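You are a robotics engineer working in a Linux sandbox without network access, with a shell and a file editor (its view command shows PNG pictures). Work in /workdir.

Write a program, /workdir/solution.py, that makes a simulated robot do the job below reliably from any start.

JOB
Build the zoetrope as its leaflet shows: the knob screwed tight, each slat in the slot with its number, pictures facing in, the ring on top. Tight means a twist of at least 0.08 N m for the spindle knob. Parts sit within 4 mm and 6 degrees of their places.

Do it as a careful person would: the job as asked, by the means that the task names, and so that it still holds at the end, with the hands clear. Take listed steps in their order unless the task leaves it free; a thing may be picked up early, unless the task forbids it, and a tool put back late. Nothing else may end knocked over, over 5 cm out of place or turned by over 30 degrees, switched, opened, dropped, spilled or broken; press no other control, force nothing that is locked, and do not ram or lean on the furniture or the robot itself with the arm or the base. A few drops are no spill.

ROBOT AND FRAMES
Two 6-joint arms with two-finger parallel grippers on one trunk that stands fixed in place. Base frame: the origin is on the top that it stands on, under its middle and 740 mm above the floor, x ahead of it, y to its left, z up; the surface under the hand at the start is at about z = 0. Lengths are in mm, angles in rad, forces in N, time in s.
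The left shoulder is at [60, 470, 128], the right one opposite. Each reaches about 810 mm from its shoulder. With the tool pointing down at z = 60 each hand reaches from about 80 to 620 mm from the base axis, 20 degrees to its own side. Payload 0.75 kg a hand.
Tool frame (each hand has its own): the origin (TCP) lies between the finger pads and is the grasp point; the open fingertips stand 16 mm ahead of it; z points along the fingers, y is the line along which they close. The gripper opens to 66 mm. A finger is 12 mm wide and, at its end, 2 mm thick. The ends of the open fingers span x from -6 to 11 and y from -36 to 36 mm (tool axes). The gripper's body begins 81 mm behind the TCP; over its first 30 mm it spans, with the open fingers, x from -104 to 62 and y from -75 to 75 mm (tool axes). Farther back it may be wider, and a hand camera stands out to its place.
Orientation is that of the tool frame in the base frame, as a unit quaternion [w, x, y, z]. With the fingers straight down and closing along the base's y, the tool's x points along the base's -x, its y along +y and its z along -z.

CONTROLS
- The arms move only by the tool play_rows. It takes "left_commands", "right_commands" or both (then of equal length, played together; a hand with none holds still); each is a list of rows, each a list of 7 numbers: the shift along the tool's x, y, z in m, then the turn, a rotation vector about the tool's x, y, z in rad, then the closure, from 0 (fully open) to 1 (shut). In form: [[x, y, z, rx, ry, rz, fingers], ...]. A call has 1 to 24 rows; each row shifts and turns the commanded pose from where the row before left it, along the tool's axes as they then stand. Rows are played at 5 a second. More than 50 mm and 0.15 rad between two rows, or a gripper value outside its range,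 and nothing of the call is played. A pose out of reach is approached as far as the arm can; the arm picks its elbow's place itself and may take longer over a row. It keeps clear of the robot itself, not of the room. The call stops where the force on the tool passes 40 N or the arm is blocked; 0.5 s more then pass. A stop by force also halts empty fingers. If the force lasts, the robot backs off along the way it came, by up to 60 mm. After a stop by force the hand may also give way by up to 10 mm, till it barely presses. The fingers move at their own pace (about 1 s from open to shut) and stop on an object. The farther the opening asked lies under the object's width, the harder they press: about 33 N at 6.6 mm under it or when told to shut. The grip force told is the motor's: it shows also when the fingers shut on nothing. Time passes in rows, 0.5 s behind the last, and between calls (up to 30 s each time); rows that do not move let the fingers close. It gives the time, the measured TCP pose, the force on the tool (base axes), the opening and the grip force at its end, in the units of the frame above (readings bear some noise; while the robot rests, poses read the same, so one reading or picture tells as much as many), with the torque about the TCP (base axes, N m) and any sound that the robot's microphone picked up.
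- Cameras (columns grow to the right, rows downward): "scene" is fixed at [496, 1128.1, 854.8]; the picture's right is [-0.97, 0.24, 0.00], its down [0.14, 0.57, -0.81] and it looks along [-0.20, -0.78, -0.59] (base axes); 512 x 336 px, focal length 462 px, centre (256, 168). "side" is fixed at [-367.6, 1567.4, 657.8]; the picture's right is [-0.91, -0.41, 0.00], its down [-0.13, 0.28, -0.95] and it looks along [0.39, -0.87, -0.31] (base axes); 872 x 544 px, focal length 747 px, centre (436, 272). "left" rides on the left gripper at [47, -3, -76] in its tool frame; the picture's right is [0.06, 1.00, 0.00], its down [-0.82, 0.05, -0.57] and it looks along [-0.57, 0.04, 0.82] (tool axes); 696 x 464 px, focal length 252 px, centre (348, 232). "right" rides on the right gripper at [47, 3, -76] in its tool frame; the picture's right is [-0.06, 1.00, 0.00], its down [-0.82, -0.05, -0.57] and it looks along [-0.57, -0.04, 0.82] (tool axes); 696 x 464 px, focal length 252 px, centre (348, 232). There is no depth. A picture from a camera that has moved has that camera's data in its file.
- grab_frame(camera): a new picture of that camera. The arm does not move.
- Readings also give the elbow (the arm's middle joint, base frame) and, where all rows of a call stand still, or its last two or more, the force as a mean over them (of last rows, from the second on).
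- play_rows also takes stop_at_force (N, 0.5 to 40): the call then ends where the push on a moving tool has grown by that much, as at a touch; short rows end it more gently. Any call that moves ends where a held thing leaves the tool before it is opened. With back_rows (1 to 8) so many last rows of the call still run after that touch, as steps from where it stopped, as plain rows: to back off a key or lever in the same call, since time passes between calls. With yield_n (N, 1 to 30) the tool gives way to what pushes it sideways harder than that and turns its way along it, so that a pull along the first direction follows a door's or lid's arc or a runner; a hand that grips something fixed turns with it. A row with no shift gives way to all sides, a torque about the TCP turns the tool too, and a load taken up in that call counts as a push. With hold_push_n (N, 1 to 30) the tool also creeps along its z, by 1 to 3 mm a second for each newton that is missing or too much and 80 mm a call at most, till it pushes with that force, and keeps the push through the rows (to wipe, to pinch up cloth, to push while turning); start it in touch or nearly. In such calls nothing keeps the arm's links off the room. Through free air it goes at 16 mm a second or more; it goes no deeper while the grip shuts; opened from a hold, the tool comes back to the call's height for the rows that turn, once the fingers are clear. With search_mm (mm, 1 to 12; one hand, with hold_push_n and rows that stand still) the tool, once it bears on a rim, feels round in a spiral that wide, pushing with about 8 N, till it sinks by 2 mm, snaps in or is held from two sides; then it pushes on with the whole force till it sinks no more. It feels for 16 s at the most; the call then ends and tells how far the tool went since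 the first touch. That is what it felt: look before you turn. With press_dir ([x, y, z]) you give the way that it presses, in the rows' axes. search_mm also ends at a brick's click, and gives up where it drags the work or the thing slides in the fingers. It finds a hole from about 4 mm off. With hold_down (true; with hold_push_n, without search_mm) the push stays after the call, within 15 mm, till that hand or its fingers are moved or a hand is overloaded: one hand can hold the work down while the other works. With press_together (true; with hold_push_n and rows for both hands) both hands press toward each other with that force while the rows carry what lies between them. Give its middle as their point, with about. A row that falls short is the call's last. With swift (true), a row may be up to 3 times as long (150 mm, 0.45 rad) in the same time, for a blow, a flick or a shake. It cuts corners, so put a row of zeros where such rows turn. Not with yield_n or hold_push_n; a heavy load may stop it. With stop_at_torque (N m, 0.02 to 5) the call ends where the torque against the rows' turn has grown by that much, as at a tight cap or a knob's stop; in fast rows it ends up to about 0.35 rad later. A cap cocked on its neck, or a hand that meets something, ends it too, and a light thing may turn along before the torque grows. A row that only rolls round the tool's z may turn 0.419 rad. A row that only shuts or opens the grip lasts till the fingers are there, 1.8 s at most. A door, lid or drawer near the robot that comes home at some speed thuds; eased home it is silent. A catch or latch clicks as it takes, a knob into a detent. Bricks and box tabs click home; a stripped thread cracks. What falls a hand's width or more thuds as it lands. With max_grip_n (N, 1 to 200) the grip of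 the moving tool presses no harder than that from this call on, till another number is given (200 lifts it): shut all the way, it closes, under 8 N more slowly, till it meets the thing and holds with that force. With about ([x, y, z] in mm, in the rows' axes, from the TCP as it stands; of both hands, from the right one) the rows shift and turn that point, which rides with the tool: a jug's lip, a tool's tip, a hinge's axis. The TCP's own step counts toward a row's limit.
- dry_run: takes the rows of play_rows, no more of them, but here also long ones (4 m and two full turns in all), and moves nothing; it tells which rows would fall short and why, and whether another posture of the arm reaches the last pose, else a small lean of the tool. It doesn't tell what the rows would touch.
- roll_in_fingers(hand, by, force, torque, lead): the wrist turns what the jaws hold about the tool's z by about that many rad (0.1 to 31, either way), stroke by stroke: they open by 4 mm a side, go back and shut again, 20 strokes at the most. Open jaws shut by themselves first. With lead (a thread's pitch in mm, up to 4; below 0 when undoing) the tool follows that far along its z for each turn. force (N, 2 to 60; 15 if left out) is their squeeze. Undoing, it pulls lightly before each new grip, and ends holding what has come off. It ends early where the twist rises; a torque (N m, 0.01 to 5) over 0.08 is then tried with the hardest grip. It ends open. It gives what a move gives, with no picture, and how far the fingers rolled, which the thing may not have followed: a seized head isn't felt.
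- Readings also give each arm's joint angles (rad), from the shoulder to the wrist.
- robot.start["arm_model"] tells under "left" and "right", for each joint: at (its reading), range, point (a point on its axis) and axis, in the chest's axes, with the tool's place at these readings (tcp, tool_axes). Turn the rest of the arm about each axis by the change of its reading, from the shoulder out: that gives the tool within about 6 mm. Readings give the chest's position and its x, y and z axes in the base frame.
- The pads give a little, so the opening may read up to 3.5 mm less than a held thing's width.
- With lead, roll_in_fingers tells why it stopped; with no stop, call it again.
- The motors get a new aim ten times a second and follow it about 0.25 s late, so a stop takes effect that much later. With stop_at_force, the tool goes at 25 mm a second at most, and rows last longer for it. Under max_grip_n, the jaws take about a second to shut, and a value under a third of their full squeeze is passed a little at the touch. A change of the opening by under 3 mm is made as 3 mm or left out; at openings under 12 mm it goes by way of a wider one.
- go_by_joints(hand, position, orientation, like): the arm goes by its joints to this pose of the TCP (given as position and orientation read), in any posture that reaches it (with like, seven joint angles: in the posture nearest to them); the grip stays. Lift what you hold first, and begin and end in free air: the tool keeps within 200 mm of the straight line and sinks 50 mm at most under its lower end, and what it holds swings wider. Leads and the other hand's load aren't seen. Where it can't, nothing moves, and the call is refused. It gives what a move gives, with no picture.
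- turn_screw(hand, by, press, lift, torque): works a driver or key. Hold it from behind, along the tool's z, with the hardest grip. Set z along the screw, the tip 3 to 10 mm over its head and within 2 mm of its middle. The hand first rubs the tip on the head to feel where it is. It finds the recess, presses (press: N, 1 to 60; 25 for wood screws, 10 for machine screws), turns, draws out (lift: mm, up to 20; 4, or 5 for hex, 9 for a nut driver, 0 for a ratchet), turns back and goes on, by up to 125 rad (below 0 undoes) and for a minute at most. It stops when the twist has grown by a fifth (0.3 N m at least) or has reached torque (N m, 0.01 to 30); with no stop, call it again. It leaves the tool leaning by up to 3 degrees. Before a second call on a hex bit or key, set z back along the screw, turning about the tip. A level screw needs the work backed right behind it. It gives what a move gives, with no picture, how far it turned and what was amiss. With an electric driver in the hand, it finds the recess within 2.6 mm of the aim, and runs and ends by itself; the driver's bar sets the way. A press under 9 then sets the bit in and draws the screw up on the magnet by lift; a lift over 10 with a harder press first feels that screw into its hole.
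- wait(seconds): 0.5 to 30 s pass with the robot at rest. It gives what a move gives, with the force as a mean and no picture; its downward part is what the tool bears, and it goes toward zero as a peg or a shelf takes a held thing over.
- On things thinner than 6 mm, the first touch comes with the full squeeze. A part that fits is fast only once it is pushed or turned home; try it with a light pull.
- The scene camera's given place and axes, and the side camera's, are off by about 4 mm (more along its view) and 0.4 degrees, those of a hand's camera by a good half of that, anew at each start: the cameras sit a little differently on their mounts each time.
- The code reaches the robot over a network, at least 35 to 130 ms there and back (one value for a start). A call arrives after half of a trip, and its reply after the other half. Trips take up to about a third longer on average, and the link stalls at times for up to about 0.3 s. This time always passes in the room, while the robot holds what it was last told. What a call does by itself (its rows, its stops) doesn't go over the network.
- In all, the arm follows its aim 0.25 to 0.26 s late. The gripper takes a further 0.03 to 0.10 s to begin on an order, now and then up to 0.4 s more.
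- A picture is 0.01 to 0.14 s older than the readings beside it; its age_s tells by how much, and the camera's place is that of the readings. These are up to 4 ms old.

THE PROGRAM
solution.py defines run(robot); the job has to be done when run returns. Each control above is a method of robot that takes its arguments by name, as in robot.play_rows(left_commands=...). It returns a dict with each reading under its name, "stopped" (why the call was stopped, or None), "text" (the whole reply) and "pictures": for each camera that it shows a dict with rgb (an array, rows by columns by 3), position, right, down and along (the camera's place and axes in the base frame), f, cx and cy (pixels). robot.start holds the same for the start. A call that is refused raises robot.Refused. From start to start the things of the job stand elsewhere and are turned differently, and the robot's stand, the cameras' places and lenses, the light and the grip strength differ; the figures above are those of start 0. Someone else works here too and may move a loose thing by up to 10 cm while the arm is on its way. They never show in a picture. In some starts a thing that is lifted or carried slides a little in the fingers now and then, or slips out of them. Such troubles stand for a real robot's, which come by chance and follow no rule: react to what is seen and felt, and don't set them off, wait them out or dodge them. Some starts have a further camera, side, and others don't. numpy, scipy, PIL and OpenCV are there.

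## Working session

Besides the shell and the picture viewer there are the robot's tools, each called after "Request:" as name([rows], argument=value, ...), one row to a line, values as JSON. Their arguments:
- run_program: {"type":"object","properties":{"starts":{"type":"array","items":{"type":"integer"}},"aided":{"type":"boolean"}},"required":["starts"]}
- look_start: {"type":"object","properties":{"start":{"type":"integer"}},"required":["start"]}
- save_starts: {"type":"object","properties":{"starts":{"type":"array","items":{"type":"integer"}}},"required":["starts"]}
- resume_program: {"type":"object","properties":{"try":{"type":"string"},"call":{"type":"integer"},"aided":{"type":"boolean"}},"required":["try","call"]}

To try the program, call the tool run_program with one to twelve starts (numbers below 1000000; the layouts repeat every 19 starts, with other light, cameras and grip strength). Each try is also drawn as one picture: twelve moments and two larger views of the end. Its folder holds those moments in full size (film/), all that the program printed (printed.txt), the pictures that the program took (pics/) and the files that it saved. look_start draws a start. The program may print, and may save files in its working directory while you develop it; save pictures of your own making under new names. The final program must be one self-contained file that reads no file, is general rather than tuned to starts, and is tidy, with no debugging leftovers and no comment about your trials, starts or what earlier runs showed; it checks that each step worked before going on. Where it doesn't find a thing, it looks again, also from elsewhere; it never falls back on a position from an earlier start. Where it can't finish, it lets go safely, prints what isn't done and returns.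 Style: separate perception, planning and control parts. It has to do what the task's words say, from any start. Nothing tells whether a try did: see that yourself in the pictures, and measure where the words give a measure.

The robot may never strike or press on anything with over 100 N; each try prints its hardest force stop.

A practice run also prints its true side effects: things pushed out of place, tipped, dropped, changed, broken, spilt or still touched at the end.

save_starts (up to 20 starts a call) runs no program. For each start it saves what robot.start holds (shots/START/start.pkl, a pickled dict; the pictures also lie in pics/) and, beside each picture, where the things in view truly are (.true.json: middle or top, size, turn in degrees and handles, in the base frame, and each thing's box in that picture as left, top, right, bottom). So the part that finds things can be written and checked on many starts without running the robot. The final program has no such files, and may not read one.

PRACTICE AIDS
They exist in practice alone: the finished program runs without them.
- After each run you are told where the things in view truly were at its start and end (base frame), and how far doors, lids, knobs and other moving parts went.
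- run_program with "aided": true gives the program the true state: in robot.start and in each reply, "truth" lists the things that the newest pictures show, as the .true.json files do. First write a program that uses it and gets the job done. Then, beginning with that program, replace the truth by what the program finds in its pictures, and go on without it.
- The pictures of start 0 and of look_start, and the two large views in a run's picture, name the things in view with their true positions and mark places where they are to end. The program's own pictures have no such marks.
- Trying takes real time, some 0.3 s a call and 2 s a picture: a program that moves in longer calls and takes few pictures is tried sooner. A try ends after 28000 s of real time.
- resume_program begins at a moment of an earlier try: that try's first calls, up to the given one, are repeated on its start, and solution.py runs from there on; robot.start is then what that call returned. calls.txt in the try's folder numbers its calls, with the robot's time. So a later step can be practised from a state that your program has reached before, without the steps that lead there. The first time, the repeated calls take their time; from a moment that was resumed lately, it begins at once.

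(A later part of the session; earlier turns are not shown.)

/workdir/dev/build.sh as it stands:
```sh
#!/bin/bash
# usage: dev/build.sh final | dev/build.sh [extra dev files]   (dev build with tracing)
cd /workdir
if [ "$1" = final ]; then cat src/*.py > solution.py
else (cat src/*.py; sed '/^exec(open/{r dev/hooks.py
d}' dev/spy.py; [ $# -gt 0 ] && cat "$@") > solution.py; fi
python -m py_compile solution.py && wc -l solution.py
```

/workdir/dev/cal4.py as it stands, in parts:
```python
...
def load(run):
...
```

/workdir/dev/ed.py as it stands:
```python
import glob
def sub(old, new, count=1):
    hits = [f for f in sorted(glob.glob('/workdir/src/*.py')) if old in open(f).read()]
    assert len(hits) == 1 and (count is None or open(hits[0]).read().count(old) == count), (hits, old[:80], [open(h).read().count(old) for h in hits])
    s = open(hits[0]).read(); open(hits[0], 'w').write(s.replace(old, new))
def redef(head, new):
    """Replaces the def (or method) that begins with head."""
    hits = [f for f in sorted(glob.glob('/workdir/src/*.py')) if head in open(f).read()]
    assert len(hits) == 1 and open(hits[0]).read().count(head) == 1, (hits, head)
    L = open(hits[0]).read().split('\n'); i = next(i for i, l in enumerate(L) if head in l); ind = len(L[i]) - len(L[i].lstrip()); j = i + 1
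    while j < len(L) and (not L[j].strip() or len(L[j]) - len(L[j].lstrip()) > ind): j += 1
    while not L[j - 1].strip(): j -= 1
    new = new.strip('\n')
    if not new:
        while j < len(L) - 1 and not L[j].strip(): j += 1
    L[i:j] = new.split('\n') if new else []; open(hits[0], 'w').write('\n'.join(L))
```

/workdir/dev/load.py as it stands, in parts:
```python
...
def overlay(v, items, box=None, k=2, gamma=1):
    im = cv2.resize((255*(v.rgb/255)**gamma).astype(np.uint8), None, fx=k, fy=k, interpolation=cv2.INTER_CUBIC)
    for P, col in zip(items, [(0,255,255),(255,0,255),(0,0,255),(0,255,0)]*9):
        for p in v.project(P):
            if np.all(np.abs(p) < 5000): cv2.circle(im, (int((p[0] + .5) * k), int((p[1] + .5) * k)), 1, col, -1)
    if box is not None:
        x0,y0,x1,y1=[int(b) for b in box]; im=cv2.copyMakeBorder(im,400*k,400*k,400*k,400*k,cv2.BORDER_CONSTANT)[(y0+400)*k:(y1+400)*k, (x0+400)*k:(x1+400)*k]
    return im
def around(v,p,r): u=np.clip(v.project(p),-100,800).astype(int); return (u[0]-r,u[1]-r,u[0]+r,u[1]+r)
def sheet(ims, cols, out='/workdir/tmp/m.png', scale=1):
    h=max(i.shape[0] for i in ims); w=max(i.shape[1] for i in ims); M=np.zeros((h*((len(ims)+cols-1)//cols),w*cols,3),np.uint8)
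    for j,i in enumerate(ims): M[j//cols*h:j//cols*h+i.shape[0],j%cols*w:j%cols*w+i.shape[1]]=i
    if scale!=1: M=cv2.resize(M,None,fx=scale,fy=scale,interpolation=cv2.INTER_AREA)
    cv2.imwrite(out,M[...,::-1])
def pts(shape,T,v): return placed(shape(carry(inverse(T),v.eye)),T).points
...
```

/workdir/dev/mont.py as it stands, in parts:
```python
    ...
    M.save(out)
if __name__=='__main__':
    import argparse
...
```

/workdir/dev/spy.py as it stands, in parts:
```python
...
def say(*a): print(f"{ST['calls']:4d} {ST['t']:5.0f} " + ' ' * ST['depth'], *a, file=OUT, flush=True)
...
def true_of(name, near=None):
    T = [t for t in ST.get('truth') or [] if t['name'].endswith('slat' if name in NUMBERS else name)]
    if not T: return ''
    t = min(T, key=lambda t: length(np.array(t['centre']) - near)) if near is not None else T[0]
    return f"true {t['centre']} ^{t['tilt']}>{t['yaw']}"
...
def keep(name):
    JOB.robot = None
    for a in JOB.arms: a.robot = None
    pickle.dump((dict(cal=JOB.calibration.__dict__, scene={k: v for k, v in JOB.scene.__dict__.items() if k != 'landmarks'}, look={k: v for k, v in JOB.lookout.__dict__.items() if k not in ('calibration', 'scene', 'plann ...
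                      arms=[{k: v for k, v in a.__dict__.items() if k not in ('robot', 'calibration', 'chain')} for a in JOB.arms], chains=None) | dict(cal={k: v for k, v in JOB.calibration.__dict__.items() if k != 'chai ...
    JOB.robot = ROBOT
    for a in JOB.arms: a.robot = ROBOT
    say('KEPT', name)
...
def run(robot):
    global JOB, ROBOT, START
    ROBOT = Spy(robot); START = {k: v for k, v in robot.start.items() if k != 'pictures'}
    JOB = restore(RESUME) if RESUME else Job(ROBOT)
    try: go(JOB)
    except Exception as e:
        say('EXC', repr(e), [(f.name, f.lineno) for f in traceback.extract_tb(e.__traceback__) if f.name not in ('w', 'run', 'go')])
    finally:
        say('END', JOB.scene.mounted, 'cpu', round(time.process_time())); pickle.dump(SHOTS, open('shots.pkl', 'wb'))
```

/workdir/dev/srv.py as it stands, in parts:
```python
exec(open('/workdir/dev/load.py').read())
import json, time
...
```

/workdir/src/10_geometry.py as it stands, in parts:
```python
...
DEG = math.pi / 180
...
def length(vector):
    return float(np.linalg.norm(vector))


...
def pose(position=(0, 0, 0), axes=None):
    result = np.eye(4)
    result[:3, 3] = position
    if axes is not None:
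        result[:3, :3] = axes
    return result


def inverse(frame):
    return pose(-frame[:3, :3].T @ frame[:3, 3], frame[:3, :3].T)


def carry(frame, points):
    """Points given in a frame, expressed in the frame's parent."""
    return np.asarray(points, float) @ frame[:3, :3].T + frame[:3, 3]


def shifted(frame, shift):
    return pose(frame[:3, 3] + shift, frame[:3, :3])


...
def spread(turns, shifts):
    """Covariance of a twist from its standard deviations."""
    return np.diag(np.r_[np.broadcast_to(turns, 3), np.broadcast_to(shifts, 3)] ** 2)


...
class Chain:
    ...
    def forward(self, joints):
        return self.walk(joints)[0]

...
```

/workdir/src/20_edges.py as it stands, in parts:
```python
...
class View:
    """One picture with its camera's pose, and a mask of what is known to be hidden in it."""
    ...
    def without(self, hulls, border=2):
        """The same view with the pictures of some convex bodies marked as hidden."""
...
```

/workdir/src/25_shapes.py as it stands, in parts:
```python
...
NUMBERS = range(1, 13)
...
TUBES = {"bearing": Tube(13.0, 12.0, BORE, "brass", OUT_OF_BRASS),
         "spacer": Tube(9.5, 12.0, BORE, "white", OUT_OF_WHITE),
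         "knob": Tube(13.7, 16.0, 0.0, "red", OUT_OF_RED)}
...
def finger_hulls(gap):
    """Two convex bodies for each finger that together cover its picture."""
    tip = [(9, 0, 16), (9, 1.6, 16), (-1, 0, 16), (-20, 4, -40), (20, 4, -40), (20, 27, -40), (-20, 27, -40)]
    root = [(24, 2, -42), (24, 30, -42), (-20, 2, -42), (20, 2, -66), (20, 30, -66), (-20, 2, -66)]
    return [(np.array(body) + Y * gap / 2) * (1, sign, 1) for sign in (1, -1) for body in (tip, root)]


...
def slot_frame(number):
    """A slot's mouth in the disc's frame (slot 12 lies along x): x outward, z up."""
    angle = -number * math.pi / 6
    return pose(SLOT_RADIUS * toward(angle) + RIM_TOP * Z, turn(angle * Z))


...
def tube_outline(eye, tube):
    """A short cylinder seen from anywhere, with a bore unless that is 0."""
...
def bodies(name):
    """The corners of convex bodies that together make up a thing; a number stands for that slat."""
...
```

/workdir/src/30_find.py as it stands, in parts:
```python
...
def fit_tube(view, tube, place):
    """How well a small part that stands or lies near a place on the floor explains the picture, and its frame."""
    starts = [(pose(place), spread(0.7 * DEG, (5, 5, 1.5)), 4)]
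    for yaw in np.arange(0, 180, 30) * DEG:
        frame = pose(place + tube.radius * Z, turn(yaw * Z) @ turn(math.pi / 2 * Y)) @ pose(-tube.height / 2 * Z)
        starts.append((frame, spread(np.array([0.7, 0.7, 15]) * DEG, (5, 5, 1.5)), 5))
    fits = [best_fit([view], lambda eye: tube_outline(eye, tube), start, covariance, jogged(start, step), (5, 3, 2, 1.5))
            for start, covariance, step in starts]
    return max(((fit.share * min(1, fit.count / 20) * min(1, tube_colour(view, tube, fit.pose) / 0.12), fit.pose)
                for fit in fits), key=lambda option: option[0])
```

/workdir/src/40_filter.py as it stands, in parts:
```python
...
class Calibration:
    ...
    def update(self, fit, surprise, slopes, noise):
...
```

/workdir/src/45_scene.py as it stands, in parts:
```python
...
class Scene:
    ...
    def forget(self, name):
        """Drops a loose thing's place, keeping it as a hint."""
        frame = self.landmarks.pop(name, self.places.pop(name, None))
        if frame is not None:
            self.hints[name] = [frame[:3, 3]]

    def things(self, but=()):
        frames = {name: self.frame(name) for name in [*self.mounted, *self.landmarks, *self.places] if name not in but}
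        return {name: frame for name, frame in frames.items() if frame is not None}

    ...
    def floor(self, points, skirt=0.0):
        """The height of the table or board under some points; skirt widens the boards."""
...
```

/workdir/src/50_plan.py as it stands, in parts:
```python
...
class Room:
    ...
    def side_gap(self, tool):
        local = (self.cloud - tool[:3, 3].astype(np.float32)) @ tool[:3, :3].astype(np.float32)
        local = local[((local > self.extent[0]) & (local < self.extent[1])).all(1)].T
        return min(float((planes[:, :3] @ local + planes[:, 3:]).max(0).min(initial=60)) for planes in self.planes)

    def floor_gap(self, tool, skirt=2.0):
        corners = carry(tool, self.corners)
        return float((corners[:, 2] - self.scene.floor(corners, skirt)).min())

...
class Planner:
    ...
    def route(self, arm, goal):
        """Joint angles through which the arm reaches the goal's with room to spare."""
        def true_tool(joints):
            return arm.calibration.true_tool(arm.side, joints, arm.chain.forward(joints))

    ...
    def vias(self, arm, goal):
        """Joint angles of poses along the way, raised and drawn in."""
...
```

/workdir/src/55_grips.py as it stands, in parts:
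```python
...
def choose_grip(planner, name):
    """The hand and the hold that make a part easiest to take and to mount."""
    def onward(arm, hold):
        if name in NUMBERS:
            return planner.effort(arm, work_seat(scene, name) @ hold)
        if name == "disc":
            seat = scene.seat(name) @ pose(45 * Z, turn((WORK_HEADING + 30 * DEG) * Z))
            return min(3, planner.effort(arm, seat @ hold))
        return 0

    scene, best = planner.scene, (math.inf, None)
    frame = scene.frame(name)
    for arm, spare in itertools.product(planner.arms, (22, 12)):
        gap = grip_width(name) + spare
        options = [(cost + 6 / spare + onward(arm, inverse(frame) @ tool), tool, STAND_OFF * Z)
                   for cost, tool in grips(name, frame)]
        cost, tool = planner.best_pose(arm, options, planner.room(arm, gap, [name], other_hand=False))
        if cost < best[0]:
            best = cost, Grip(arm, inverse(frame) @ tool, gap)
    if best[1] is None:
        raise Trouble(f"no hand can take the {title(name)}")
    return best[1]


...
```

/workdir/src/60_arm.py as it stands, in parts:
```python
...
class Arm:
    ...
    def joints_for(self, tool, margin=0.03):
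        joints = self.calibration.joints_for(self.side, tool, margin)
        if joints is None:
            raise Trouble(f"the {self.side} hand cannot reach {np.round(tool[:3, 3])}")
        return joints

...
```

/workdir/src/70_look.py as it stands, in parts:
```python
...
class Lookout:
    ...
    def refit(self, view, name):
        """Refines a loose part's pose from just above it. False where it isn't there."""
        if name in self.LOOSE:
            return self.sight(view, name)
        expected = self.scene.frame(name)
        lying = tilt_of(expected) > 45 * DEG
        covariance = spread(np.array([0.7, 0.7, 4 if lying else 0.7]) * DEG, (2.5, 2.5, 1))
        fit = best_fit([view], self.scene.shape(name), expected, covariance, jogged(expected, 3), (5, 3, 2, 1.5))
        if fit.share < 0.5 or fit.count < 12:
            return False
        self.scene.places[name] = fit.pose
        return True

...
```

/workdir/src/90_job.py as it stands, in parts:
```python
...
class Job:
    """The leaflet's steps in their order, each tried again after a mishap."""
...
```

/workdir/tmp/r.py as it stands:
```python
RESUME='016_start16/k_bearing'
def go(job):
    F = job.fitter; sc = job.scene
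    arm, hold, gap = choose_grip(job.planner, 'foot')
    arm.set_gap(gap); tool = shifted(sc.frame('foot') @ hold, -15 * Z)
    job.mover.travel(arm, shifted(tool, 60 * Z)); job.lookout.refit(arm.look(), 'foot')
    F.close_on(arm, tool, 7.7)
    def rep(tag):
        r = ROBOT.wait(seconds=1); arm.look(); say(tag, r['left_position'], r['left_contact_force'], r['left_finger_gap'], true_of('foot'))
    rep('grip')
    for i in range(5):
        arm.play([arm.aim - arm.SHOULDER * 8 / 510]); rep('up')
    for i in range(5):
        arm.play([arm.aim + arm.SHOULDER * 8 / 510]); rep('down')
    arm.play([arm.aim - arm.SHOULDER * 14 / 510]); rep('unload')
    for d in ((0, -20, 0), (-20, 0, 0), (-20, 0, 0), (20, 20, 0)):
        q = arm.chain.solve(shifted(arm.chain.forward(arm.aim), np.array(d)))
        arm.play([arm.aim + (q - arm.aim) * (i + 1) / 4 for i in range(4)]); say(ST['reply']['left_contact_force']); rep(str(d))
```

```bash
cd /workdir && sed -n '/read_racks  ->/,$p' runs/019_start1/out.txt | cut -c1-200 | head -120; sed -n '/^7[0-9] /,$p' runs/019_start1/moves.txt | cut -c1-150 | head -24
```

```text
  54    88  read_racks  -> None [(1, [481.0, -237.0]), (2, [490.0, 355.0]), (3, [494.0, -399.0]), (4, [503.0, 193.0]), (5, [482.0, 463.0]), (6, [477.0, -183.0]), (7, [495.0, 301.0]), (8, [489.0, -345.
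  54    88  find ring
  56    90   candidates  -> ([ 304.5 -222.     9. ])
  56    90   recognise v26 ring -> True est [ 307.1 -228.9   18.5] ^0.2>-0 true [268.0, 428.0, 15.0] ^0>-29.0
  56    90  find knob
  58    94   candidates  -> ([ 582. -402.    0.],[ 562. -386.    0.],[ 562. -418.    0.],[ 602. -386.    0.],[ 602. -418.    0.])
  58    94   fit_tube v27 -> (0.84,[ 584.1 -401.6   -3.1]^0.4>-0)
  58    94   recognise v27 knob -> True est [ 584.1 -401.6    5.4] ^0.4>-0 
  58    94  find spacer
  61   100   candidates  -> ([456. 216.   9.],[512. 342.   0.],[518. 280.   0.],[606. 424.   0.],[540. 294.   0.])
  61   100   fit_tube v28 -> (0.80,[456.1 215.4   9.4]^0.3>0)
  61   100   recognise v28 spacer -> True est [456.1 215.4  15.4] ^0.3>0 true [459.0, 216.0, 15.0] ^0>93.0
  61   100  find bearing
  63   103   candidates  -> ([264. 428.   9.],[468. 388.   9.],[472. 338.   9.],[466. 438.   9.],[474. 284.   9.])
  63   103   fit_tube v29 -> (0.87,[265.7 427.4   5. ]^0.1>0)
  63   103   recognise v29 bearing -> True est [265.7 427.4  11. ] ^0.1>0 true [268.0, 428.0, 15.0] ^0>-29.0
  63   103  KEPT bearing
  63   103  bring_foot_near 
  63   103   choose_grip foot -> (L,[ 1.8 -3.  70. ]^180.0>120,29.74) tool [324.7  20.6  70. ]^0.0>-60
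  66   110   sight v30 foot -> True fit(0.77,113) d[-0.   0.  -0.  -0.6  0.2  0. ] m4 est [322.9  23.4  47.5] ^0.0>0 true [325.0, 26.0, 47.0] ^0>-74.0
  66   110   refit v30 foot -> True fit(0.77,113) d[-0.   0.  -0.  -0.6  0.2  0. ] est [322.9  23.4  47.5] ^0.0>0 true [325.0, 26.0, 47.0] ^0>-74.0
  74   118   close_on L -> True gap 7.8 off [ 0.2  0.  -0.1 -1.6  2.5  0.9]
  86   136   study L foot
  89   139    sight v31 foot -> True fit(0.82,131) d[ 0.   0.  -0.  -0.1  0.7 -0.1] m0 est [203.7  -0.2  47.5] ^0.0>0 true [207.0, 3.0, 47.0] ^0>-64.0
  91   141    sight v32 foot -> True fit(0.72,116) d[-0.1 -0.   0.3 10.9 -4.   0.2] m1 est [214.5  -4.1  47.5] ^0.0>0 true [225.0, -4.0, 47.0] ^0>-63.0
  93   142    sight v33 foot -> True fit(0.82,128) d[ -0.4  -0.3  -1.5  74.1 -28.2  -0.4] m3 est [286.1 -29.5  47.5] ^0.0>-1 true [291.0, -29.0, 47.0] ^0>-63.0
  95   145    sight v34 foot -> True fit(0.74,105) d[ 0.   0.  -0.8  0.3  0.1  0.9] m1 est [286.1 -30.6  47.5] ^0.0>-2 true [291.0, -29.0, 47.0] ^0>-63.0
  95   145  slip_on bearing
  95   145   pick bearing
  95   145    TROUBLE choose_grip no hand can take the bearing
  95   145  EXC Trouble('no hand can take the bearing') [('build', 2225), ('mount', 2337), ('mount', 2219), ('slip_on', 1965), ('pick_upright', 1915), ('pick', 1874), ('take_hold', 1858), ('choose_gri
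  95   145  END ['foot'] cpu 21
70 l 1 [326.5  16.3  78.5] F [  5.9 -11.1   0.5] M [0.08, -0.05, 0.0] gap 30.0 sum [ 3.  -0.5  5.4] [-0.1  1.1  0. ] j [1.061, 0.623, 0.0, 1.145, -0.0
71 l 3 [325.9  17.5  73.6] F [ 0.9 -1.3  2.6] M [0.22, 0.11, 0.02] gap 30.0 sum [ 2.7 -1.5 17.4] [0.2 1.7 0.2] j [1.061, 0.632, 0.0, 1.148, -0.059, 1.
72 l 2 [324.7  19.5  69.2] F [-2.3  3.5  0.6] M [0.06, 0.05, 0.02] gap 30.0 sum [ 1.3 -0.2  3.1] [ 0.1  0.5 -0. ] j [1.061, 0.637, 0.0, 1.152, -0.059,
73 l 1 [324.7  19.5  69.1] F [-0.7  2.6  1.1] M [-0.11, -0.08, -0.01] gap 30.0 sum [-0.2  0.2 -2.6] [-0.  -0.3 -0. ] j [1.061, 0.639, 0.0, 1.152, -0.0
74 l 2 [324.4  19.3  68.9] F [-2.  2.  3.] M [0.02, -0.09, -0.03] gap 7.8 sum [0. 0. 0.] [0. 0. 0.] j [1.061, 0.639, 0.0, 1.152, -0.056, 1.335, -0.037
75 l 6 [320.6  21.8  68.8] F [ 11.8 -14.9  -3.6] M [-0.24, 0.04, -0.03] gap 7.8 sum [  5.5 -16.3 -14.6] [ 0.2 -0.3  0. ] j [1.066, 0.634, 0.0, 1.161, 
76 l 7 [301.5  19.6  69. ] F [ 12.  -15.2  -2.6] M [0.15, 0.28, -0.04] gap 7.8 sum [  4.7 -25.2  -1.4] [ 0.1 -0.1  0. ] j [1.103, 0.609, 0.0, 1.203, -
77 l 6 [278.5  11.8  68.9] F [ 11.2 -13.6  -3.7] M [0.1, 0.31, 0.0] gap 7.8 sum [  3.4 -24.3  -1.3] [ 0.1 -0.1  0. ] j [1.15, 0.599, 0.0, 1.222, -0.06
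78 l 6 [259.    5.4  68.9] F [ 11.4 -15.   -3.9] M [0.02, 0.29, 0.05] gap 7.8 sum [  4.1 -19.9  -1.1] [ 0.1 -0.1  0. ] j [1.19, 0.592, 0.0, 1.234, -0.
79 l 5 [243.2   2.   69. ] F [ 10.6 -13.3  -2.4] M [0.08, 0.22, 0.01] gap 7.8 sum [  5.  -17.7  -1. ] [ 0.1 -0.1  0. ] j [1.222, 0.579, 0.0, 1.253, -0
80 l 5 [219.7  -3.3  69. ] F [  8.7 -15.1  -4.6] M [-0.04, 0.2, 0.01] gap 7.8 sum [  5.3 -18.3  -1. ] [ 0.1 -0.1  0. ] j [1.269, 0.572, 0.0, 1.267, -0
81 l 3 [205.2  -6.   69.2] F [  9.6 -14.4  -3.1] M [0.14, 0.28, -0.03] gap 7.8 sum [  4.6 -14.2  -0.8] [ 0.1 -0.1  0. ] j [1.299, 0.564, 0.0, 1.283, -
82 l 1 [205.2  -6.   69.2] F [  9.8 -15.4  -2.8] M [0.1, 0.26, -0.02] gap 7.8 sum [0.4 0.9 0. ] [-0.  0.  0.] j [1.299, 0.562, 0.0, 1.283, -0.063, 1.3
83 l 1 [205.1  -5.9  69.2] F [  7.7 -13.7  -4.4] M [0.04, 0.08, 0.04] gap 7.8 sum [0.4 0.9 0. ] [-0.  0.  0.] j [1.299, 0.56, 0.0, 1.286, -0.063, 1.30
84 l 1 [205.   -5.7  69.2] F [  3.6 -12.4  -2.6] M [0.12, 0.18, 0.02] gap 7.8 sum [-1.8 13.9  6.4] [-0.6  0.6 -1.4] j [1.3, 0.557, 0.0, 1.292, -0.063,
85 l 2 [204.6  -4.4  68.2] F [ 2.4 -6.5 -1.8] M [-0.01, 0.03, 0.0] gap 29.6 sum [0. 0. 0.] [0. 0. 0.] j [1.3, 0.557, 0.0, 1.297, -0.063, 1.295, 0.23] 
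86 l 9 [204.1  -2.5 128.9] F [ 0.5 -1.  -4.8] M [-0.21, -0.1, -0.01] gap 29.6 sum [ -0.7   4.4 -66.6] [-0.1 -0.  -0.5] j [1.3, 0.515, 0.0, 1.161, -0.0
87 l 2 [203.6  -2.5 132.9] F [-1.2  1.3 -4.3] M [-0.22, -0.12, -0.02] gap 65.7 sum [0. 0. 0.] [0. 0. 0.] j [1.3, 0.515, 0.0, 1.15, -0.061, 1.499, 0.22
88 l 6 [196.6  27.4 189.2] F [  2.8 -11.2   2.3] M [0.17, 0.09, 0.02] gap 65.7 sum [ 26.5   9.1 -56.2] [  2.  -16.4  14.1] j [1.295, 0.171, 0.0, 1.508
90 l 3 [188.8  20.1 161.6] F [-0.3 -1.6  3.9] M [0.18, 0.09, 0.04] gap 65.7 sum [  5.3 -13.3  37.5] [ -4.1  -2.  -13.3] j [1.353, 0.176, 0.0, 1.609, -
92 l 3 [207.5  23.8 186.7] F [-2.8  9.2 -3.8] M [-0.19, -0.13, -0.03] gap 65.7 sum [-15.4  20.3 -26. ] [ 3.9  2.8 12.6] j [1.274, 0.194, 0.0, 1.487, -
94 l 9 [262.9 -20.4 159.8] F [-3.  11.5 -3.5] M [-0.24, -0.01, -0.07] gap 65.7 sum [-54.1  21.3  47.8] [-11.4  -2.7 -39.5] j [1.272, 0.426, 0.0, 1.244
```

```bash
cd /workdir && cat > dev/shot.py <<'E'
exec(open('/workdir/dev/load.py').read())
U6 = np.array([57.3, 57.3, 57.3, 1, 1, 1])
def shots(run):
    V = {}
    for d in pickle.load(open(f'/workdir/runs/{run}/shots.pkl', 'rb')): V[d['id']] = d
    def get(i):
        d = V[i]; rgb = cv2.imread(f'/workdir/runs/{run}/v/{i}.jpg')[..., ::-1]
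        v = View(dict(rgb=rgb, f=d['focal'], cx=d['centre'][0] + .5, cy=d['centre'][1] + .5), d['camera']); v.__dict__.update(d)
        return v.without(carry(v.tool, h) for h in finger_hulls(v.gap))
    get.all = V
    return get
def truth(v, name): return [t for t in v.truth or [] if t['name'].endswith(name)]
if __name__ == '__main__' and len(__import__('sys').argv) > 2 and __import__('sys').argv[0].endswith('shot.py'):
    import sys; ims = []
    for a in sys.argv[1:]:
        if not a.isdigit(): g = shots(a); continue
        v = g(int(a)); items = []
        if v.load: items.append(carry(v.tool @ v.in_hand, np.concatenate(bodies(v.load))))
        else: items.append(np.zeros((1, 3)))
        items.append(np.concatenate([carry(f, b) for n, f in v.things.items() for b in bodies(n)]) if v.things else np.zeros((1, 3)))
        im = overlay(v, items, k=1); cv2.putText(im, a, (5, 20), 0, .7, (255, 255, 0), 2); ims.append(im)
    sheet(ims, min(len(ims), 2 if len(ims) < 5 else 3), scale=1 if len(ims) < 5 else 0.75)
E
cat > tmp/a.py <<'E'
exec(open('/workdir/dev/shot.py').read())
ims=[]
for run,i,name,p in (('019_start1',29,'bearing',(264,428,9)),('019_start1',27,'knob',(582,-402,0)),('019_start16',27,'knob',(390,-400,9)),('019_start16',29,'bearing',(218,64,0)),('019_start16',28,'spacer',(282,414,9)),('019_start1',28,'spacer',(456,216,9))):
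    v=shots(run)(i); s,F=fit_tube(v,TUBES[name],np.array(p,float)); print(name,s,F[:3,3],length(v.eye-F[:3,3]),truth(v,name))
    ims.append(overlay(v,[pts(lambda e:tube_outline(e,TUBES[name]),F,v)],around(v,F[:3,3]+6*Z,36),k=6))
sheet(ims,3)
E
python tmp/a.py | cut -c1-300
```

```text
bearing 0.8333333333333334 [265.45 427.47   5.87] 180.9154587820686 [{'name': 'brass bearing', 'centre': [268.0, 428.0, 15.0], 'size': [26.0, 26.0, 12.0], 'yaw': -29.0, 'tilt': 0, 'foot_top_z': [9.0, 21.0]}]
knob 0.7647058823529411 [ 584.09 -401.64   -2.92] 180.81779677055457 []
knob 0.7647058823529411 [ 391.07 -400.45    5.83] 183.77363633044197 []
bearing 0.922077922077922 [216.38  64.04  -0.09] 174.11562860522565 [{'name': 'brass bearing', 'centre': [222.0, 68.0, 6.0], 'size': [26.0, 26.0, 12.0], 'yaw': 33.0, 'tilt': 0, 'foot_top_z': [0.0, 12.0]}]
spacer 0.8860759493670886 [281.93 413.1    8.61] 180.6341433208626 [{'name': 'white spacer', 'centre': [284.0, 416.0, 15.0], 'size': [19.0, 19.0, 12.0], 'yaw': -1.0, 'tilt': 0, 'foot_top_z': [9.0, 21.0]}]
spacer 0.8068181818181818 [456.19 215.42   9.32] 176.04392792271022 [{'name': 'white spacer', 'centre': [459.0, 216.0, 15.0], 'size': [19.0, 19.0, 12.0], 'yaw': 93.0, 'tilt': 0, 'foot_top_z': [9.0, 21.0]}]
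```

View /workdir/tmp/m.png

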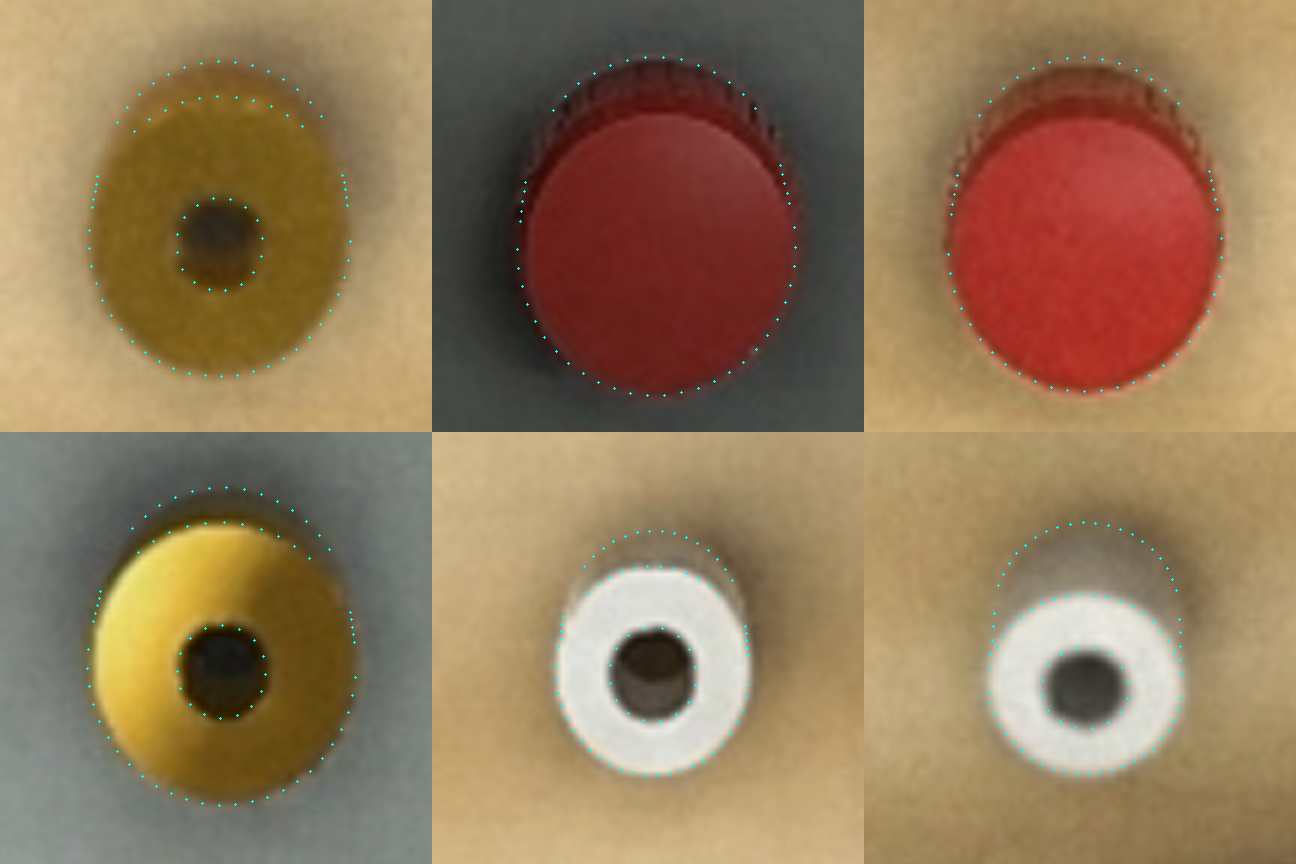

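```bash
cd /workdir && python - <<'E'
import sys; sys.path.insert(0,'dev')
from ed import *
sub("starts = [(pose(place), spread(0.7 * DEG, (5, 5, 1.5)), 4)]","starts = [(pose(place), spread(0.7 * DEG, (5, 5, 0.4)), 4)]")
sub("spread(np.array([0.7, 0.7, 15]) * DEG, (5, 5, 1.5)), 5))","spread(np.array([0.7, 0.7, 15]) * DEG, (5, 5, 0.4)), 5))")
sub("* DEG, (2.5, 2.5, 1))","* DEG, (2.5, 2.5, 0.6 if name in TUBES else 1))")
sub("""    frame = scene.frame(name)
    for arm, spare in""","""    frame = scene.frame(name)
    sunk = scene.floor(frame[:3, 3]) - carry(frame, np.concatenate(bodies(name)))[:, 2].min()
    frame = shifted(frame, max(0, sunk) * Z)
    for arm, spare in""")
s=open('dev/spy.py').read()
s=s.replace("t['name'].endswith('slat' if name in NUMBERS else name)","t['name'].endswith(' slat' if name in NUMBERS else ' ' + name)")
open('dev/spy.py','w').write(s)
E
echo "RESUME='019_start16/k_knob'" > tmp/r.py; dev/build.sh tmp/r.py
```

```text
2352 solution.py
```

Request:
resume_program(try="019_start16", call=190, aided=true)

```text
start 16: the program ran to its end; ended at 433 s after 100 calls; force stops 0; side effects: zo slat1 is still touched; picture: runs/020_start16/film.png
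truly, at the start (base frame, mm): zoetrope foot middle [324.0, 32.0, 47.0], turned -89.0 degrees; brass bearing middle [222.0, 68.0, 6.0], turned 33.0 degrees; slotted disc middle [237.0, 285.0, 22.0], turned 166.0 degrees; white spacer middle [284.0, 416.0, 15.0], turned -1.0 degrees; picture slat middle [496.0, -243.0, 52.0], turned -91.0 degrees; picture slat middle [487.0, 372.0, 52.0], turned -89.0 degrees; picture slat middle [494.0, -405.0, 52.0], turned -91.0 degrees; picture slat middle [490.0, 210.0, 52.0], turned -89.0 degrees; picture slat middle [485.0, 480.0, 52.0], turned -89.0 degrees; picture slat middle [497.0, -189.0, 52.0], turned -91.0 degrees; picture slat middle [488.0, 318.0, 52.0], turned -89.0 degrees; picture slat middle [495.0, -351.0, 52.0], turned -91.0 degrees; picture slat middle [486.0, 426.0, 52.0], turned -89.0 degrees; picture slat middle [498.0, -135.0, 52.0], turned -91.0 degrees; picture slat middle [495.0, -297.0, 52.0], turned -91.0 degrees; picture slat middle [489.0, 264.0, 52.0], turned -89.0 degrees
truly, at the end (base frame, mm): zoetrope foot middle [211.0, 5.0, 47.0], turned -100.0 degrees; brass bearing middle [211.0, 5.0, 42.0], turned 143.0 degrees; slotted disc middle [211.0, 5.0, 61.0], turned 108.0 degrees; white spacer middle [211.0, 5.0, 80.0], turned -57.0 degrees; picture slat middle [497.0, -243.0, 92.0], turned -91.0 degrees; picture slat middle [487.0, 372.0, 52.0], turned -89.0 degrees; picture slat middle [494.0, -405.0, 52.0], turned -91.0 degrees; picture slat middle [490.0, 210.0, 52.0], turned -89.0 degrees; picture slat middle [485.0, 480.0, 52.0], turned -89.0 degrees; picture slat middle [497.0, -189.0, 52.0], turned -91.0 degrees; picture slat middle [488.0, 318.0, 52.0], turned -89.0 degrees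; picture slat middle [495.0, -351.0, 52.0], turned -91.0 degrees; picture slat middle [486.0, 426.0, 52.0], turned -89.0 degrees; picture slat middle [498.0, -135.0, 52.0], turned -91.0 degrees; picture slat middle [496.0, -297.0, 52.0], turned -91.0 degrees; picture slat middle [489.0, 264.0, 52.0], turned -89.0 degrees
```

```bash
cd /workdir; cat runs/020_start16/out.txt | cut -c1-200 | head -120
```

```text
 190     0  KEPT knob
 190     0  study R disc
 193   277   sight v47 disc -> True fit(0.98,354) d[ 0.1 -0.  -0.6 -0.2  1.3  0.1] m4 est [204.6   1.1  61.4] ^0.1>-157 true [210.0, 3.0, 61.0] ^0>113.0
 195   280   sight v48 disc -> True fit(1.00,300) d[ 0.1  0.  -0.  -0.   0.2 -0.2] m1 est [204.5   1.1  61.4] ^0.1>-157 true [210.0, 3.0, 61.0] ^0>113.0
 197   284   sight v49 disc -> True fit(1.00,297) d[ 0.1  0.  -0.1 -0.1  0.2  0.3] m3 est [204.4   1.1  61.4] ^0.1>-157 true [210.0, 3.0, 61.0] ^0>113.0
 197   284  screw_knob 
 197   284   pick knob
 197   284    choose_grip knob -> (R,[-0.   0.  17.5]^180.0>-165,49.40) tool [ 391.  -400.5   23.3]^0.4>15
 200   289    refit v50 knob -> True fit(0.90,46) d[ 0.  -0.4 -0.   2.7  1.7 -0.9] est [ 393.6 -398.8   13.5] ^0.8>-0 
 207   296    close_on R -> True gap 25.3 off [ 0.5 -0.9  0.3  1.   5.8  1.8]
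 212   308   check_load R -> v51 fit(0.97,31) d[-0.3  0.3  0.  -0.  -0.3 -0.7] est [204.2   1.4 114.8] ^0.7>-156 
 212   308   confirm_base R v51
 212   308    sight v51 disc -> True fit(1.00,209) d[ 0.1  0.   0.1  0.4  0.6 -0. ] m3 est [204.5   1.2  61.4] ^0.1>-157 true [210.0, 3.0, 61.0] ^0>113.0
 218   313   lower 13.6 went 10.2 [ 0.  -0.8 91.3] gap 25.3
 219   317   roll R 5.12 0.30 -> True j5 2.54 z 109.8 mz 0.06
 221   319   lower -6.0 went -0.2 [ 0.9 -2.3 90. ] gap 25.3
 222   320   lower 4.0 went 0.2 [ 0.8 -2.3 89.8] gap 25.3
 224   322   tighten R 109.81
 225   325    roll R -5.10 -> True j5 -2.55 z 108.4 mz -0.02
 226   325    sight v52 disc -> True fit(1.00,215) d[-0.1 -0.  -1.   0.6 -1.6 -0.1] m2 est [205.   -0.3  61.4] ^0.1>-158 true [211.0, 2.0, 61.0] ^0>112.0
 231   334    roll R 5.09 0.22 -> True j5 2.54 z 108.3 mz 0.03
 233   338    roll R -5.10 -> True j5 -2.55 z 107.8 mz 0.00
 234   338    sight v53 disc -> True fit(1.00,217) d[ 0.1 -0.  -0.   0.1  0.4 -0. ] m0 est [205.1  -0.   61.4] ^0.1>-158 true [211.0, 2.0, 61.0] ^0>112.0
 238   348    roll R 5.11 0.22 -> True j5 2.55 z 108.0 mz 0.06
 240   353    roll R -5.10 -> True j5 -2.55 z 107.4 mz -0.01
 241   353    sight v54 disc -> True fit(1.00,225) d[ 0.   0.  -0.   0.   0.2  0.2] m1 est [205.1   0.2  61.4] ^0.2>-158 true [211.0, 2.0, 61.0] ^0>112.0
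 245   362    roll R 5.10 0.22 -> True j5 2.54 z 106.2 mz -0.02
 247   366    roll R -5.10 -> True j5 -2.55 z 105.7 mz 0.02
 248   366    sight v55 disc -> True fit(1.00,214) d[-0.   0.  -0.3 -0.1  0.4 -0.1] m1 est [205.1   0.6  61.4] ^0.1>-159 true [211.0, 3.0, 61.0] ^0>112.0
 253   376    roll R 5.10 0.22 -> True j5 2.55 z 105.6 mz 0.03
 255   380    roll R -5.10 -> True j5 -2.54 z 104.8 mz 0.00
 256   380    sight v56 disc -> True fit(1.00,220) d[-0.  -0.   0.1  0.3  0.   0. ] m0 est [205.4   0.6  61.4] ^0.1>-159 true [211.0, 3.0, 61.0] ^0>112.0
 259   388    roll R 5.10 0.22 -> True j5 2.54 z 103.9 mz 0.07
 261   392    roll R -5.10 -> True j5 -2.55 z 102.7 mz -0.04
 262   392    sight v57 disc -> True fit(1.00,215) d[ 0.   0.  -0.1 -0.3  0.2  0. ] m0 est [205.1   0.8  61.4] ^0.1>-159 true [211.0, 3.0, 61.0] ^0>112.0
 266   401    roll R 5.10 0.22 -> True j5 2.53 z 105.0 mz 0.07
 268   405    roll R -5.10 -> True j5 -2.54 z 104.2 mz 0.00
 269   405    sight v58 disc -> True fit(1.00,219) d[-0.   0.   0.1  0.2  0.3  0.2] m1 est [205.3   1.1  61.5] ^0.1>-159 true [211.0, 3.0, 61.0] ^0>112.0
 272   411    STOPPED stopped in row 13 (right hand): the torque grew by the amount asked; the commanded pose is now the measured one
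 272   411    roll R 5.10 0.22 -> False j5 -0.15 z 103.7 mz -0.12
 273   412    roll R 0.04 -> True j5 -0.15 z 103.7 mz 0.16
 274   412    roll R 0.04 -> True j5 -0.12 z 103.7 mz 0.17
 275   413    roll R 0.04 -> True j5 -0.07 z 103.7 mz 0.20
 276   414    roll R 0.04 -> True j5 -0.05 z 103.7 mz 0.28
 279   418    check_seat R knob
 280   418     sight v59 disc -> True fit(1.00,275) d[ 0.   0.1 -4.4  0.2  1.2  0.2] m2 est [205.5   2.3  61.6] ^0.1>-163 true [211.0, 5.0, 61.0] ^0>108.0
 280   418     offset_from_seat v59 knob -> [ 0.  -0.  -0.  -0.1  0.2 -2.6] fit(0.73,37) d[ 0.3 -0.5 -0.  -0.1  0.2 -2.6] est [205.4   2.4  92.4] ^0.5>-0 
 280   418  KEPT 1
 280   418  insert_slat 1
 280   418   bring_slot_round 1
 280   418   pick 1
 280   418    choose_grip 1 -> (R,[-0.  -3.5 84. ]^180.0>90,25.00) tool [ 486.8 -253.6   92.9]^0.3>-91
 284   426    refit v60 1 -> True fit(0.87,55) d[-0.1 -0.1  0.   2.9  3.4  0. ] est [ 489.9 -246.5   51.5] ^0.4>-1 true [497.0, -243.0, 52.0] ^0>-91.0
 289   431    close_on R -> True gap 2.0 off [-0.2 -0.1  0.1  0.4 -0.2  0.3]
 290   433   TROUBLE insert_slat the right hand has no free way
 290   433  EXC Trouble('the right hand has no free way') [('build', 2227), ('mount', 2339), ('mount', 2214), ('insert_slat', 2116), ('travel', 1500), ('route', 1141)]
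 290   433  END ['foot', 'bearing', 'disc', 'spacer', 'knob'] cpu 8
```

```bash
cd /workdir && sed -n '/^20[0-9] /p' runs/020_start16/moves.txt | cut -c1-220; python - <<'E'
s=open('dev/spy.py').read()
s=s.replace("        say('END', JOB","        keep('end'); say('END', JOB")
open('dev/spy.py','w').write(s)
E
cat > dev/off.py <<'E'
exec(open('/workdir/dev/shot.py').read())
class Dummy: pass
def offline(path):
    K, START, st = pickle.load(open('/workdir/runs/' + path + '.pkl', 'rb')); R = Dummy(); R.start = START
    job = Job(R); job.calibration.__dict__.update(K['cal']); job.scene.__dict__.update(K['scene']); job.scene.landmarks = job.calibration.landmarks; job.lookout.__dict__.update(K['look'])
    for a, d in zip(job.arms, K['arms']): a.__dict__.update(d)
    return job
def put(arm, tool):
    arm.joints = arm.joints_for(tool); arm.read = arm.chain.forward(arm.joints)
E
cat > tmp/a.py <<'E'
exec(open('/workdir/dev/off.py').read())
J=offline('020_start16/k_1'); sc=J.scene; P=J.planner
arm,hold,gap=choose_grip(P,1); T=sc.frame(1)@hold; put(arm,shifted(T,40*Z)); arm.load=1; arm.in_hand=inverse(hold); arm.gap=2; sc.forget(1)
room=P.room(arm); fr=sc.frame('disc')@slot_frame(1); G=fr@pose((35,0,14))@hold
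print(sc.places['leaflet'][:3,3], arm.joints, arm.joints_for(G))
for t in (arm.tool,G): print(room.side_gap(t),room.floor_gap(t))
for v in P.vias(arm,arm.joints_for(G)):
    t=arm.calibration.true_tool(arm.side,v,arm.chain.forward(v)); print(t[:3,3].round(),round(room.gap(t)),end='; ')
for h in range(0,100,10): print(h,room.side_gap(shifted(arm.tool,h*Z)))
print(P.route(arm,arm.joints_for(G)))
E
python tmp/a.py 2>&1 | cut -c1-2500 | tail -22
```

```text
201 r 3 [ 403.4 -390.    36.3] F [ 1.3 -1.   3.7] M [-0.03, 0.21, 0.01] gap 49.8 sum [-3.1 -0.6 37.9] [ 1.1 -1.7 -0.2] j [0.215, 0.119, 0.0, 2.114, 0.035, 0.805, -0.051] 
202 r 1 [ 406.  -391.    36.4] F [ 1.4  0.8 -0.5] M [0.0, 0.2, 0.02] gap 49.8 sum [-5.4 -2.5 -4.9] [ 0.5 -1.4 -0. ] j [0.216, 0.119, 0.0, 2.114, 0.023, 0.794, -0.044] 
203 r 3 [ 403.6 -391.1   26.6] F [-5.8 -1.8  5.8] M [0.13, -0.09, 0.04] gap 49.7 sum [ 6.1  0.6 14.9] [-0.2  2.6  0. ] j [0.216, 0.147, 0.0, 2.114, 0.024, 0.791, -0.045] 
204 r 1 [ 403.6 -391.    26.5] F [-6.9 -1.8 10.3] M [0.25, 0.09, 0.06] gap 49.7 sum [0.1 0.4 1.1] [-0.1  0.1  0. ] j [0.216, 0.147, 0.0, 2.114, 0.024, 0.791, -0.045] 
205 r 1 [ 403.6 -391.    26.5] F [-6.6 -2.1  9.6] M [0.21, 0.05, 0.09] gap 49.7 sum [-0.   0.1 -0. ] [-0. -0. -0.] j [0.216, 0.147, 0.0, 2.114, 0.024, 0.792, -0.045] 
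206 r 1 [ 403.6 -391.    26.4] F [-7.9 -2.6  8.4] M [0.24, 0.02, 0.06] gap 49.7 sum [-0.7  0.  -1.8] [ 0.  -0.3 -0. ] j [0.216, 0.148, 0.0, 2.11, 0.024, 0.794, -0.045] 
207 r 2 [ 403.2 -386.4   26.4] F [-5.6  0.9  6. ] M [0.15, 0.14, 0.0] gap 25.3 sum [0. 0. 0.] [ 0. -0. -0.] j [0.225, 0.148, 0.0, 2.11, 0.035, 0.792, -0.044] 
208 r 7 [ 402.9 -387.8   68.9] F [ 1.2  0.6 -6.3] M [0.07, -0.21, -0.03] gap 25.3 sum [ -9.4   4.8 -53.3] [-0.5 -1.5 -0.2] j [0.222, 0.063, 0.0, 2.054, 0.03, 0.935, -0.044] 
209 r 24 [ 313.  -101.3  127.7] F [-6.  -7.1 -2.4] M [0.14, -0.15, -0.04] gap 25.3 sum [-218.    65.7  -36. ] [  -5.1   -0.2 -142.5] j [0.955, 0.291, 0.0, 1.518, 0.037, 1.272, -1.792] 
[547.5  15.5   0. ] [0.47 0.43 1.29 0.03 1.36 2.07] [1.48 0.51 1.05 0.03 1.52 0.14]
23.629886627197266 39.93341424659711
-2.7989501953125 78.65696087514524
[ 433. -280.  133.] 23; [ 399. -298.  133.] 23; [ 310. -344.  133.] 32; [ 487. -253.  168.] 23; [ 433. -280.  168.] 50; [ 399. -298.  168.] 58; [ 310. -344.  168.] 58; [ 487. -253.  213.] 35; [ 433. -281.  213.] 51; [ 399. -298.  213.] 60; [ 310. -345.  213.] 60; [ 487. -253.  284.] 60; [ 433. -280.  284.] 60; [ 399. -298.  284.] 60; [ 310. -345.  283.] 60; [ 379. -189.  140.] 30; [ 345. -219.  140.] 30; [ 270. -286.  140.] 39; [ 424. -149.  176.] 43; [ 379. -189.  176.] 60; [ 345. -219.  176.] 60; [ 270. -286.  176.] 60; [ 424. -149.  221.] 44; [ 379. -189.  221.] 60; [ 345. -219.  221.] 60; [ 270. -286.  221.] 60; [ 423. -149.  291.] 60; [ 379. -189.  291.] 60; [ 345. -219.  291.] 60; [ 271. -286.  291.] 60; [ 302. -114.  148.] 38; [ 273. -157.  148.] 38; [ 217. -240.  148.] 56; [335. -64. 183.] 41; [ 302. -114.  183.] 42; [ 273. -157.  183.] 60; [ 218. -240.  183.] 60; [335. -64. 228.] 60; [ 302. -114.  228.] 60; [ 273. -157.  228.] 60; [ 218.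 -240.  228.] 60; [ 302. -114.  299.] 60; [ 273. -156.  299.] 60; [ 218. -240.  299.] 60; [207. -60. 155.] 7; [ 188. -114.  156.] 22; [ 155. -208.  156.] 60; [227.  -3. 191.] 4; [207. -60. 191.] 37; [ 188. -114.  191.] 42; [ 155. -208.  191.] 60; [227.  -3. 236.] 49; [207. -60. 236.] 49; [ 188. -114.  236.] 60; [ 155. -208.  236.] 60; [207. -60. 306.] 60; [ 188. -113.  306.] 60; [ 155. -208.  306.] 60; [100. -32. 163.] 5; [ 95. -93. 163.] 13; [  87. -193.  163.] 45; [105.  28. 198.] -3; [100. -32. 198.] 5; [ 95. -93. 198.] 14; [  87. -193.  198.] 44; [105.  29. 243.] -4; [100. -31. 243.] 5; [ 95. -93. 243.] 14; [  87. -193.  244.] 44; [100. -31. 314.] 5; [ 95. -93. 314.] 15; [  87. -193.  314.] 43; 0 23.629886627197266
10 23.621570587158203
20 23.618488311767578
30 23.604930877685547
40 23.59661102294922
50 23.59353256225586
60 23.58521270751953
70 25.090660095214844
80 35.090538024902344
90 45.0390625
[array([0.47, 0.42, 1.03, 0.03, 1.62, 2.08]), array([1.23, 0.06, 1.61, 0.03, 1.4 , 0.61]), array([1.48, 0.51, 1.05, 0.03, 1.52, 0.14])]
```

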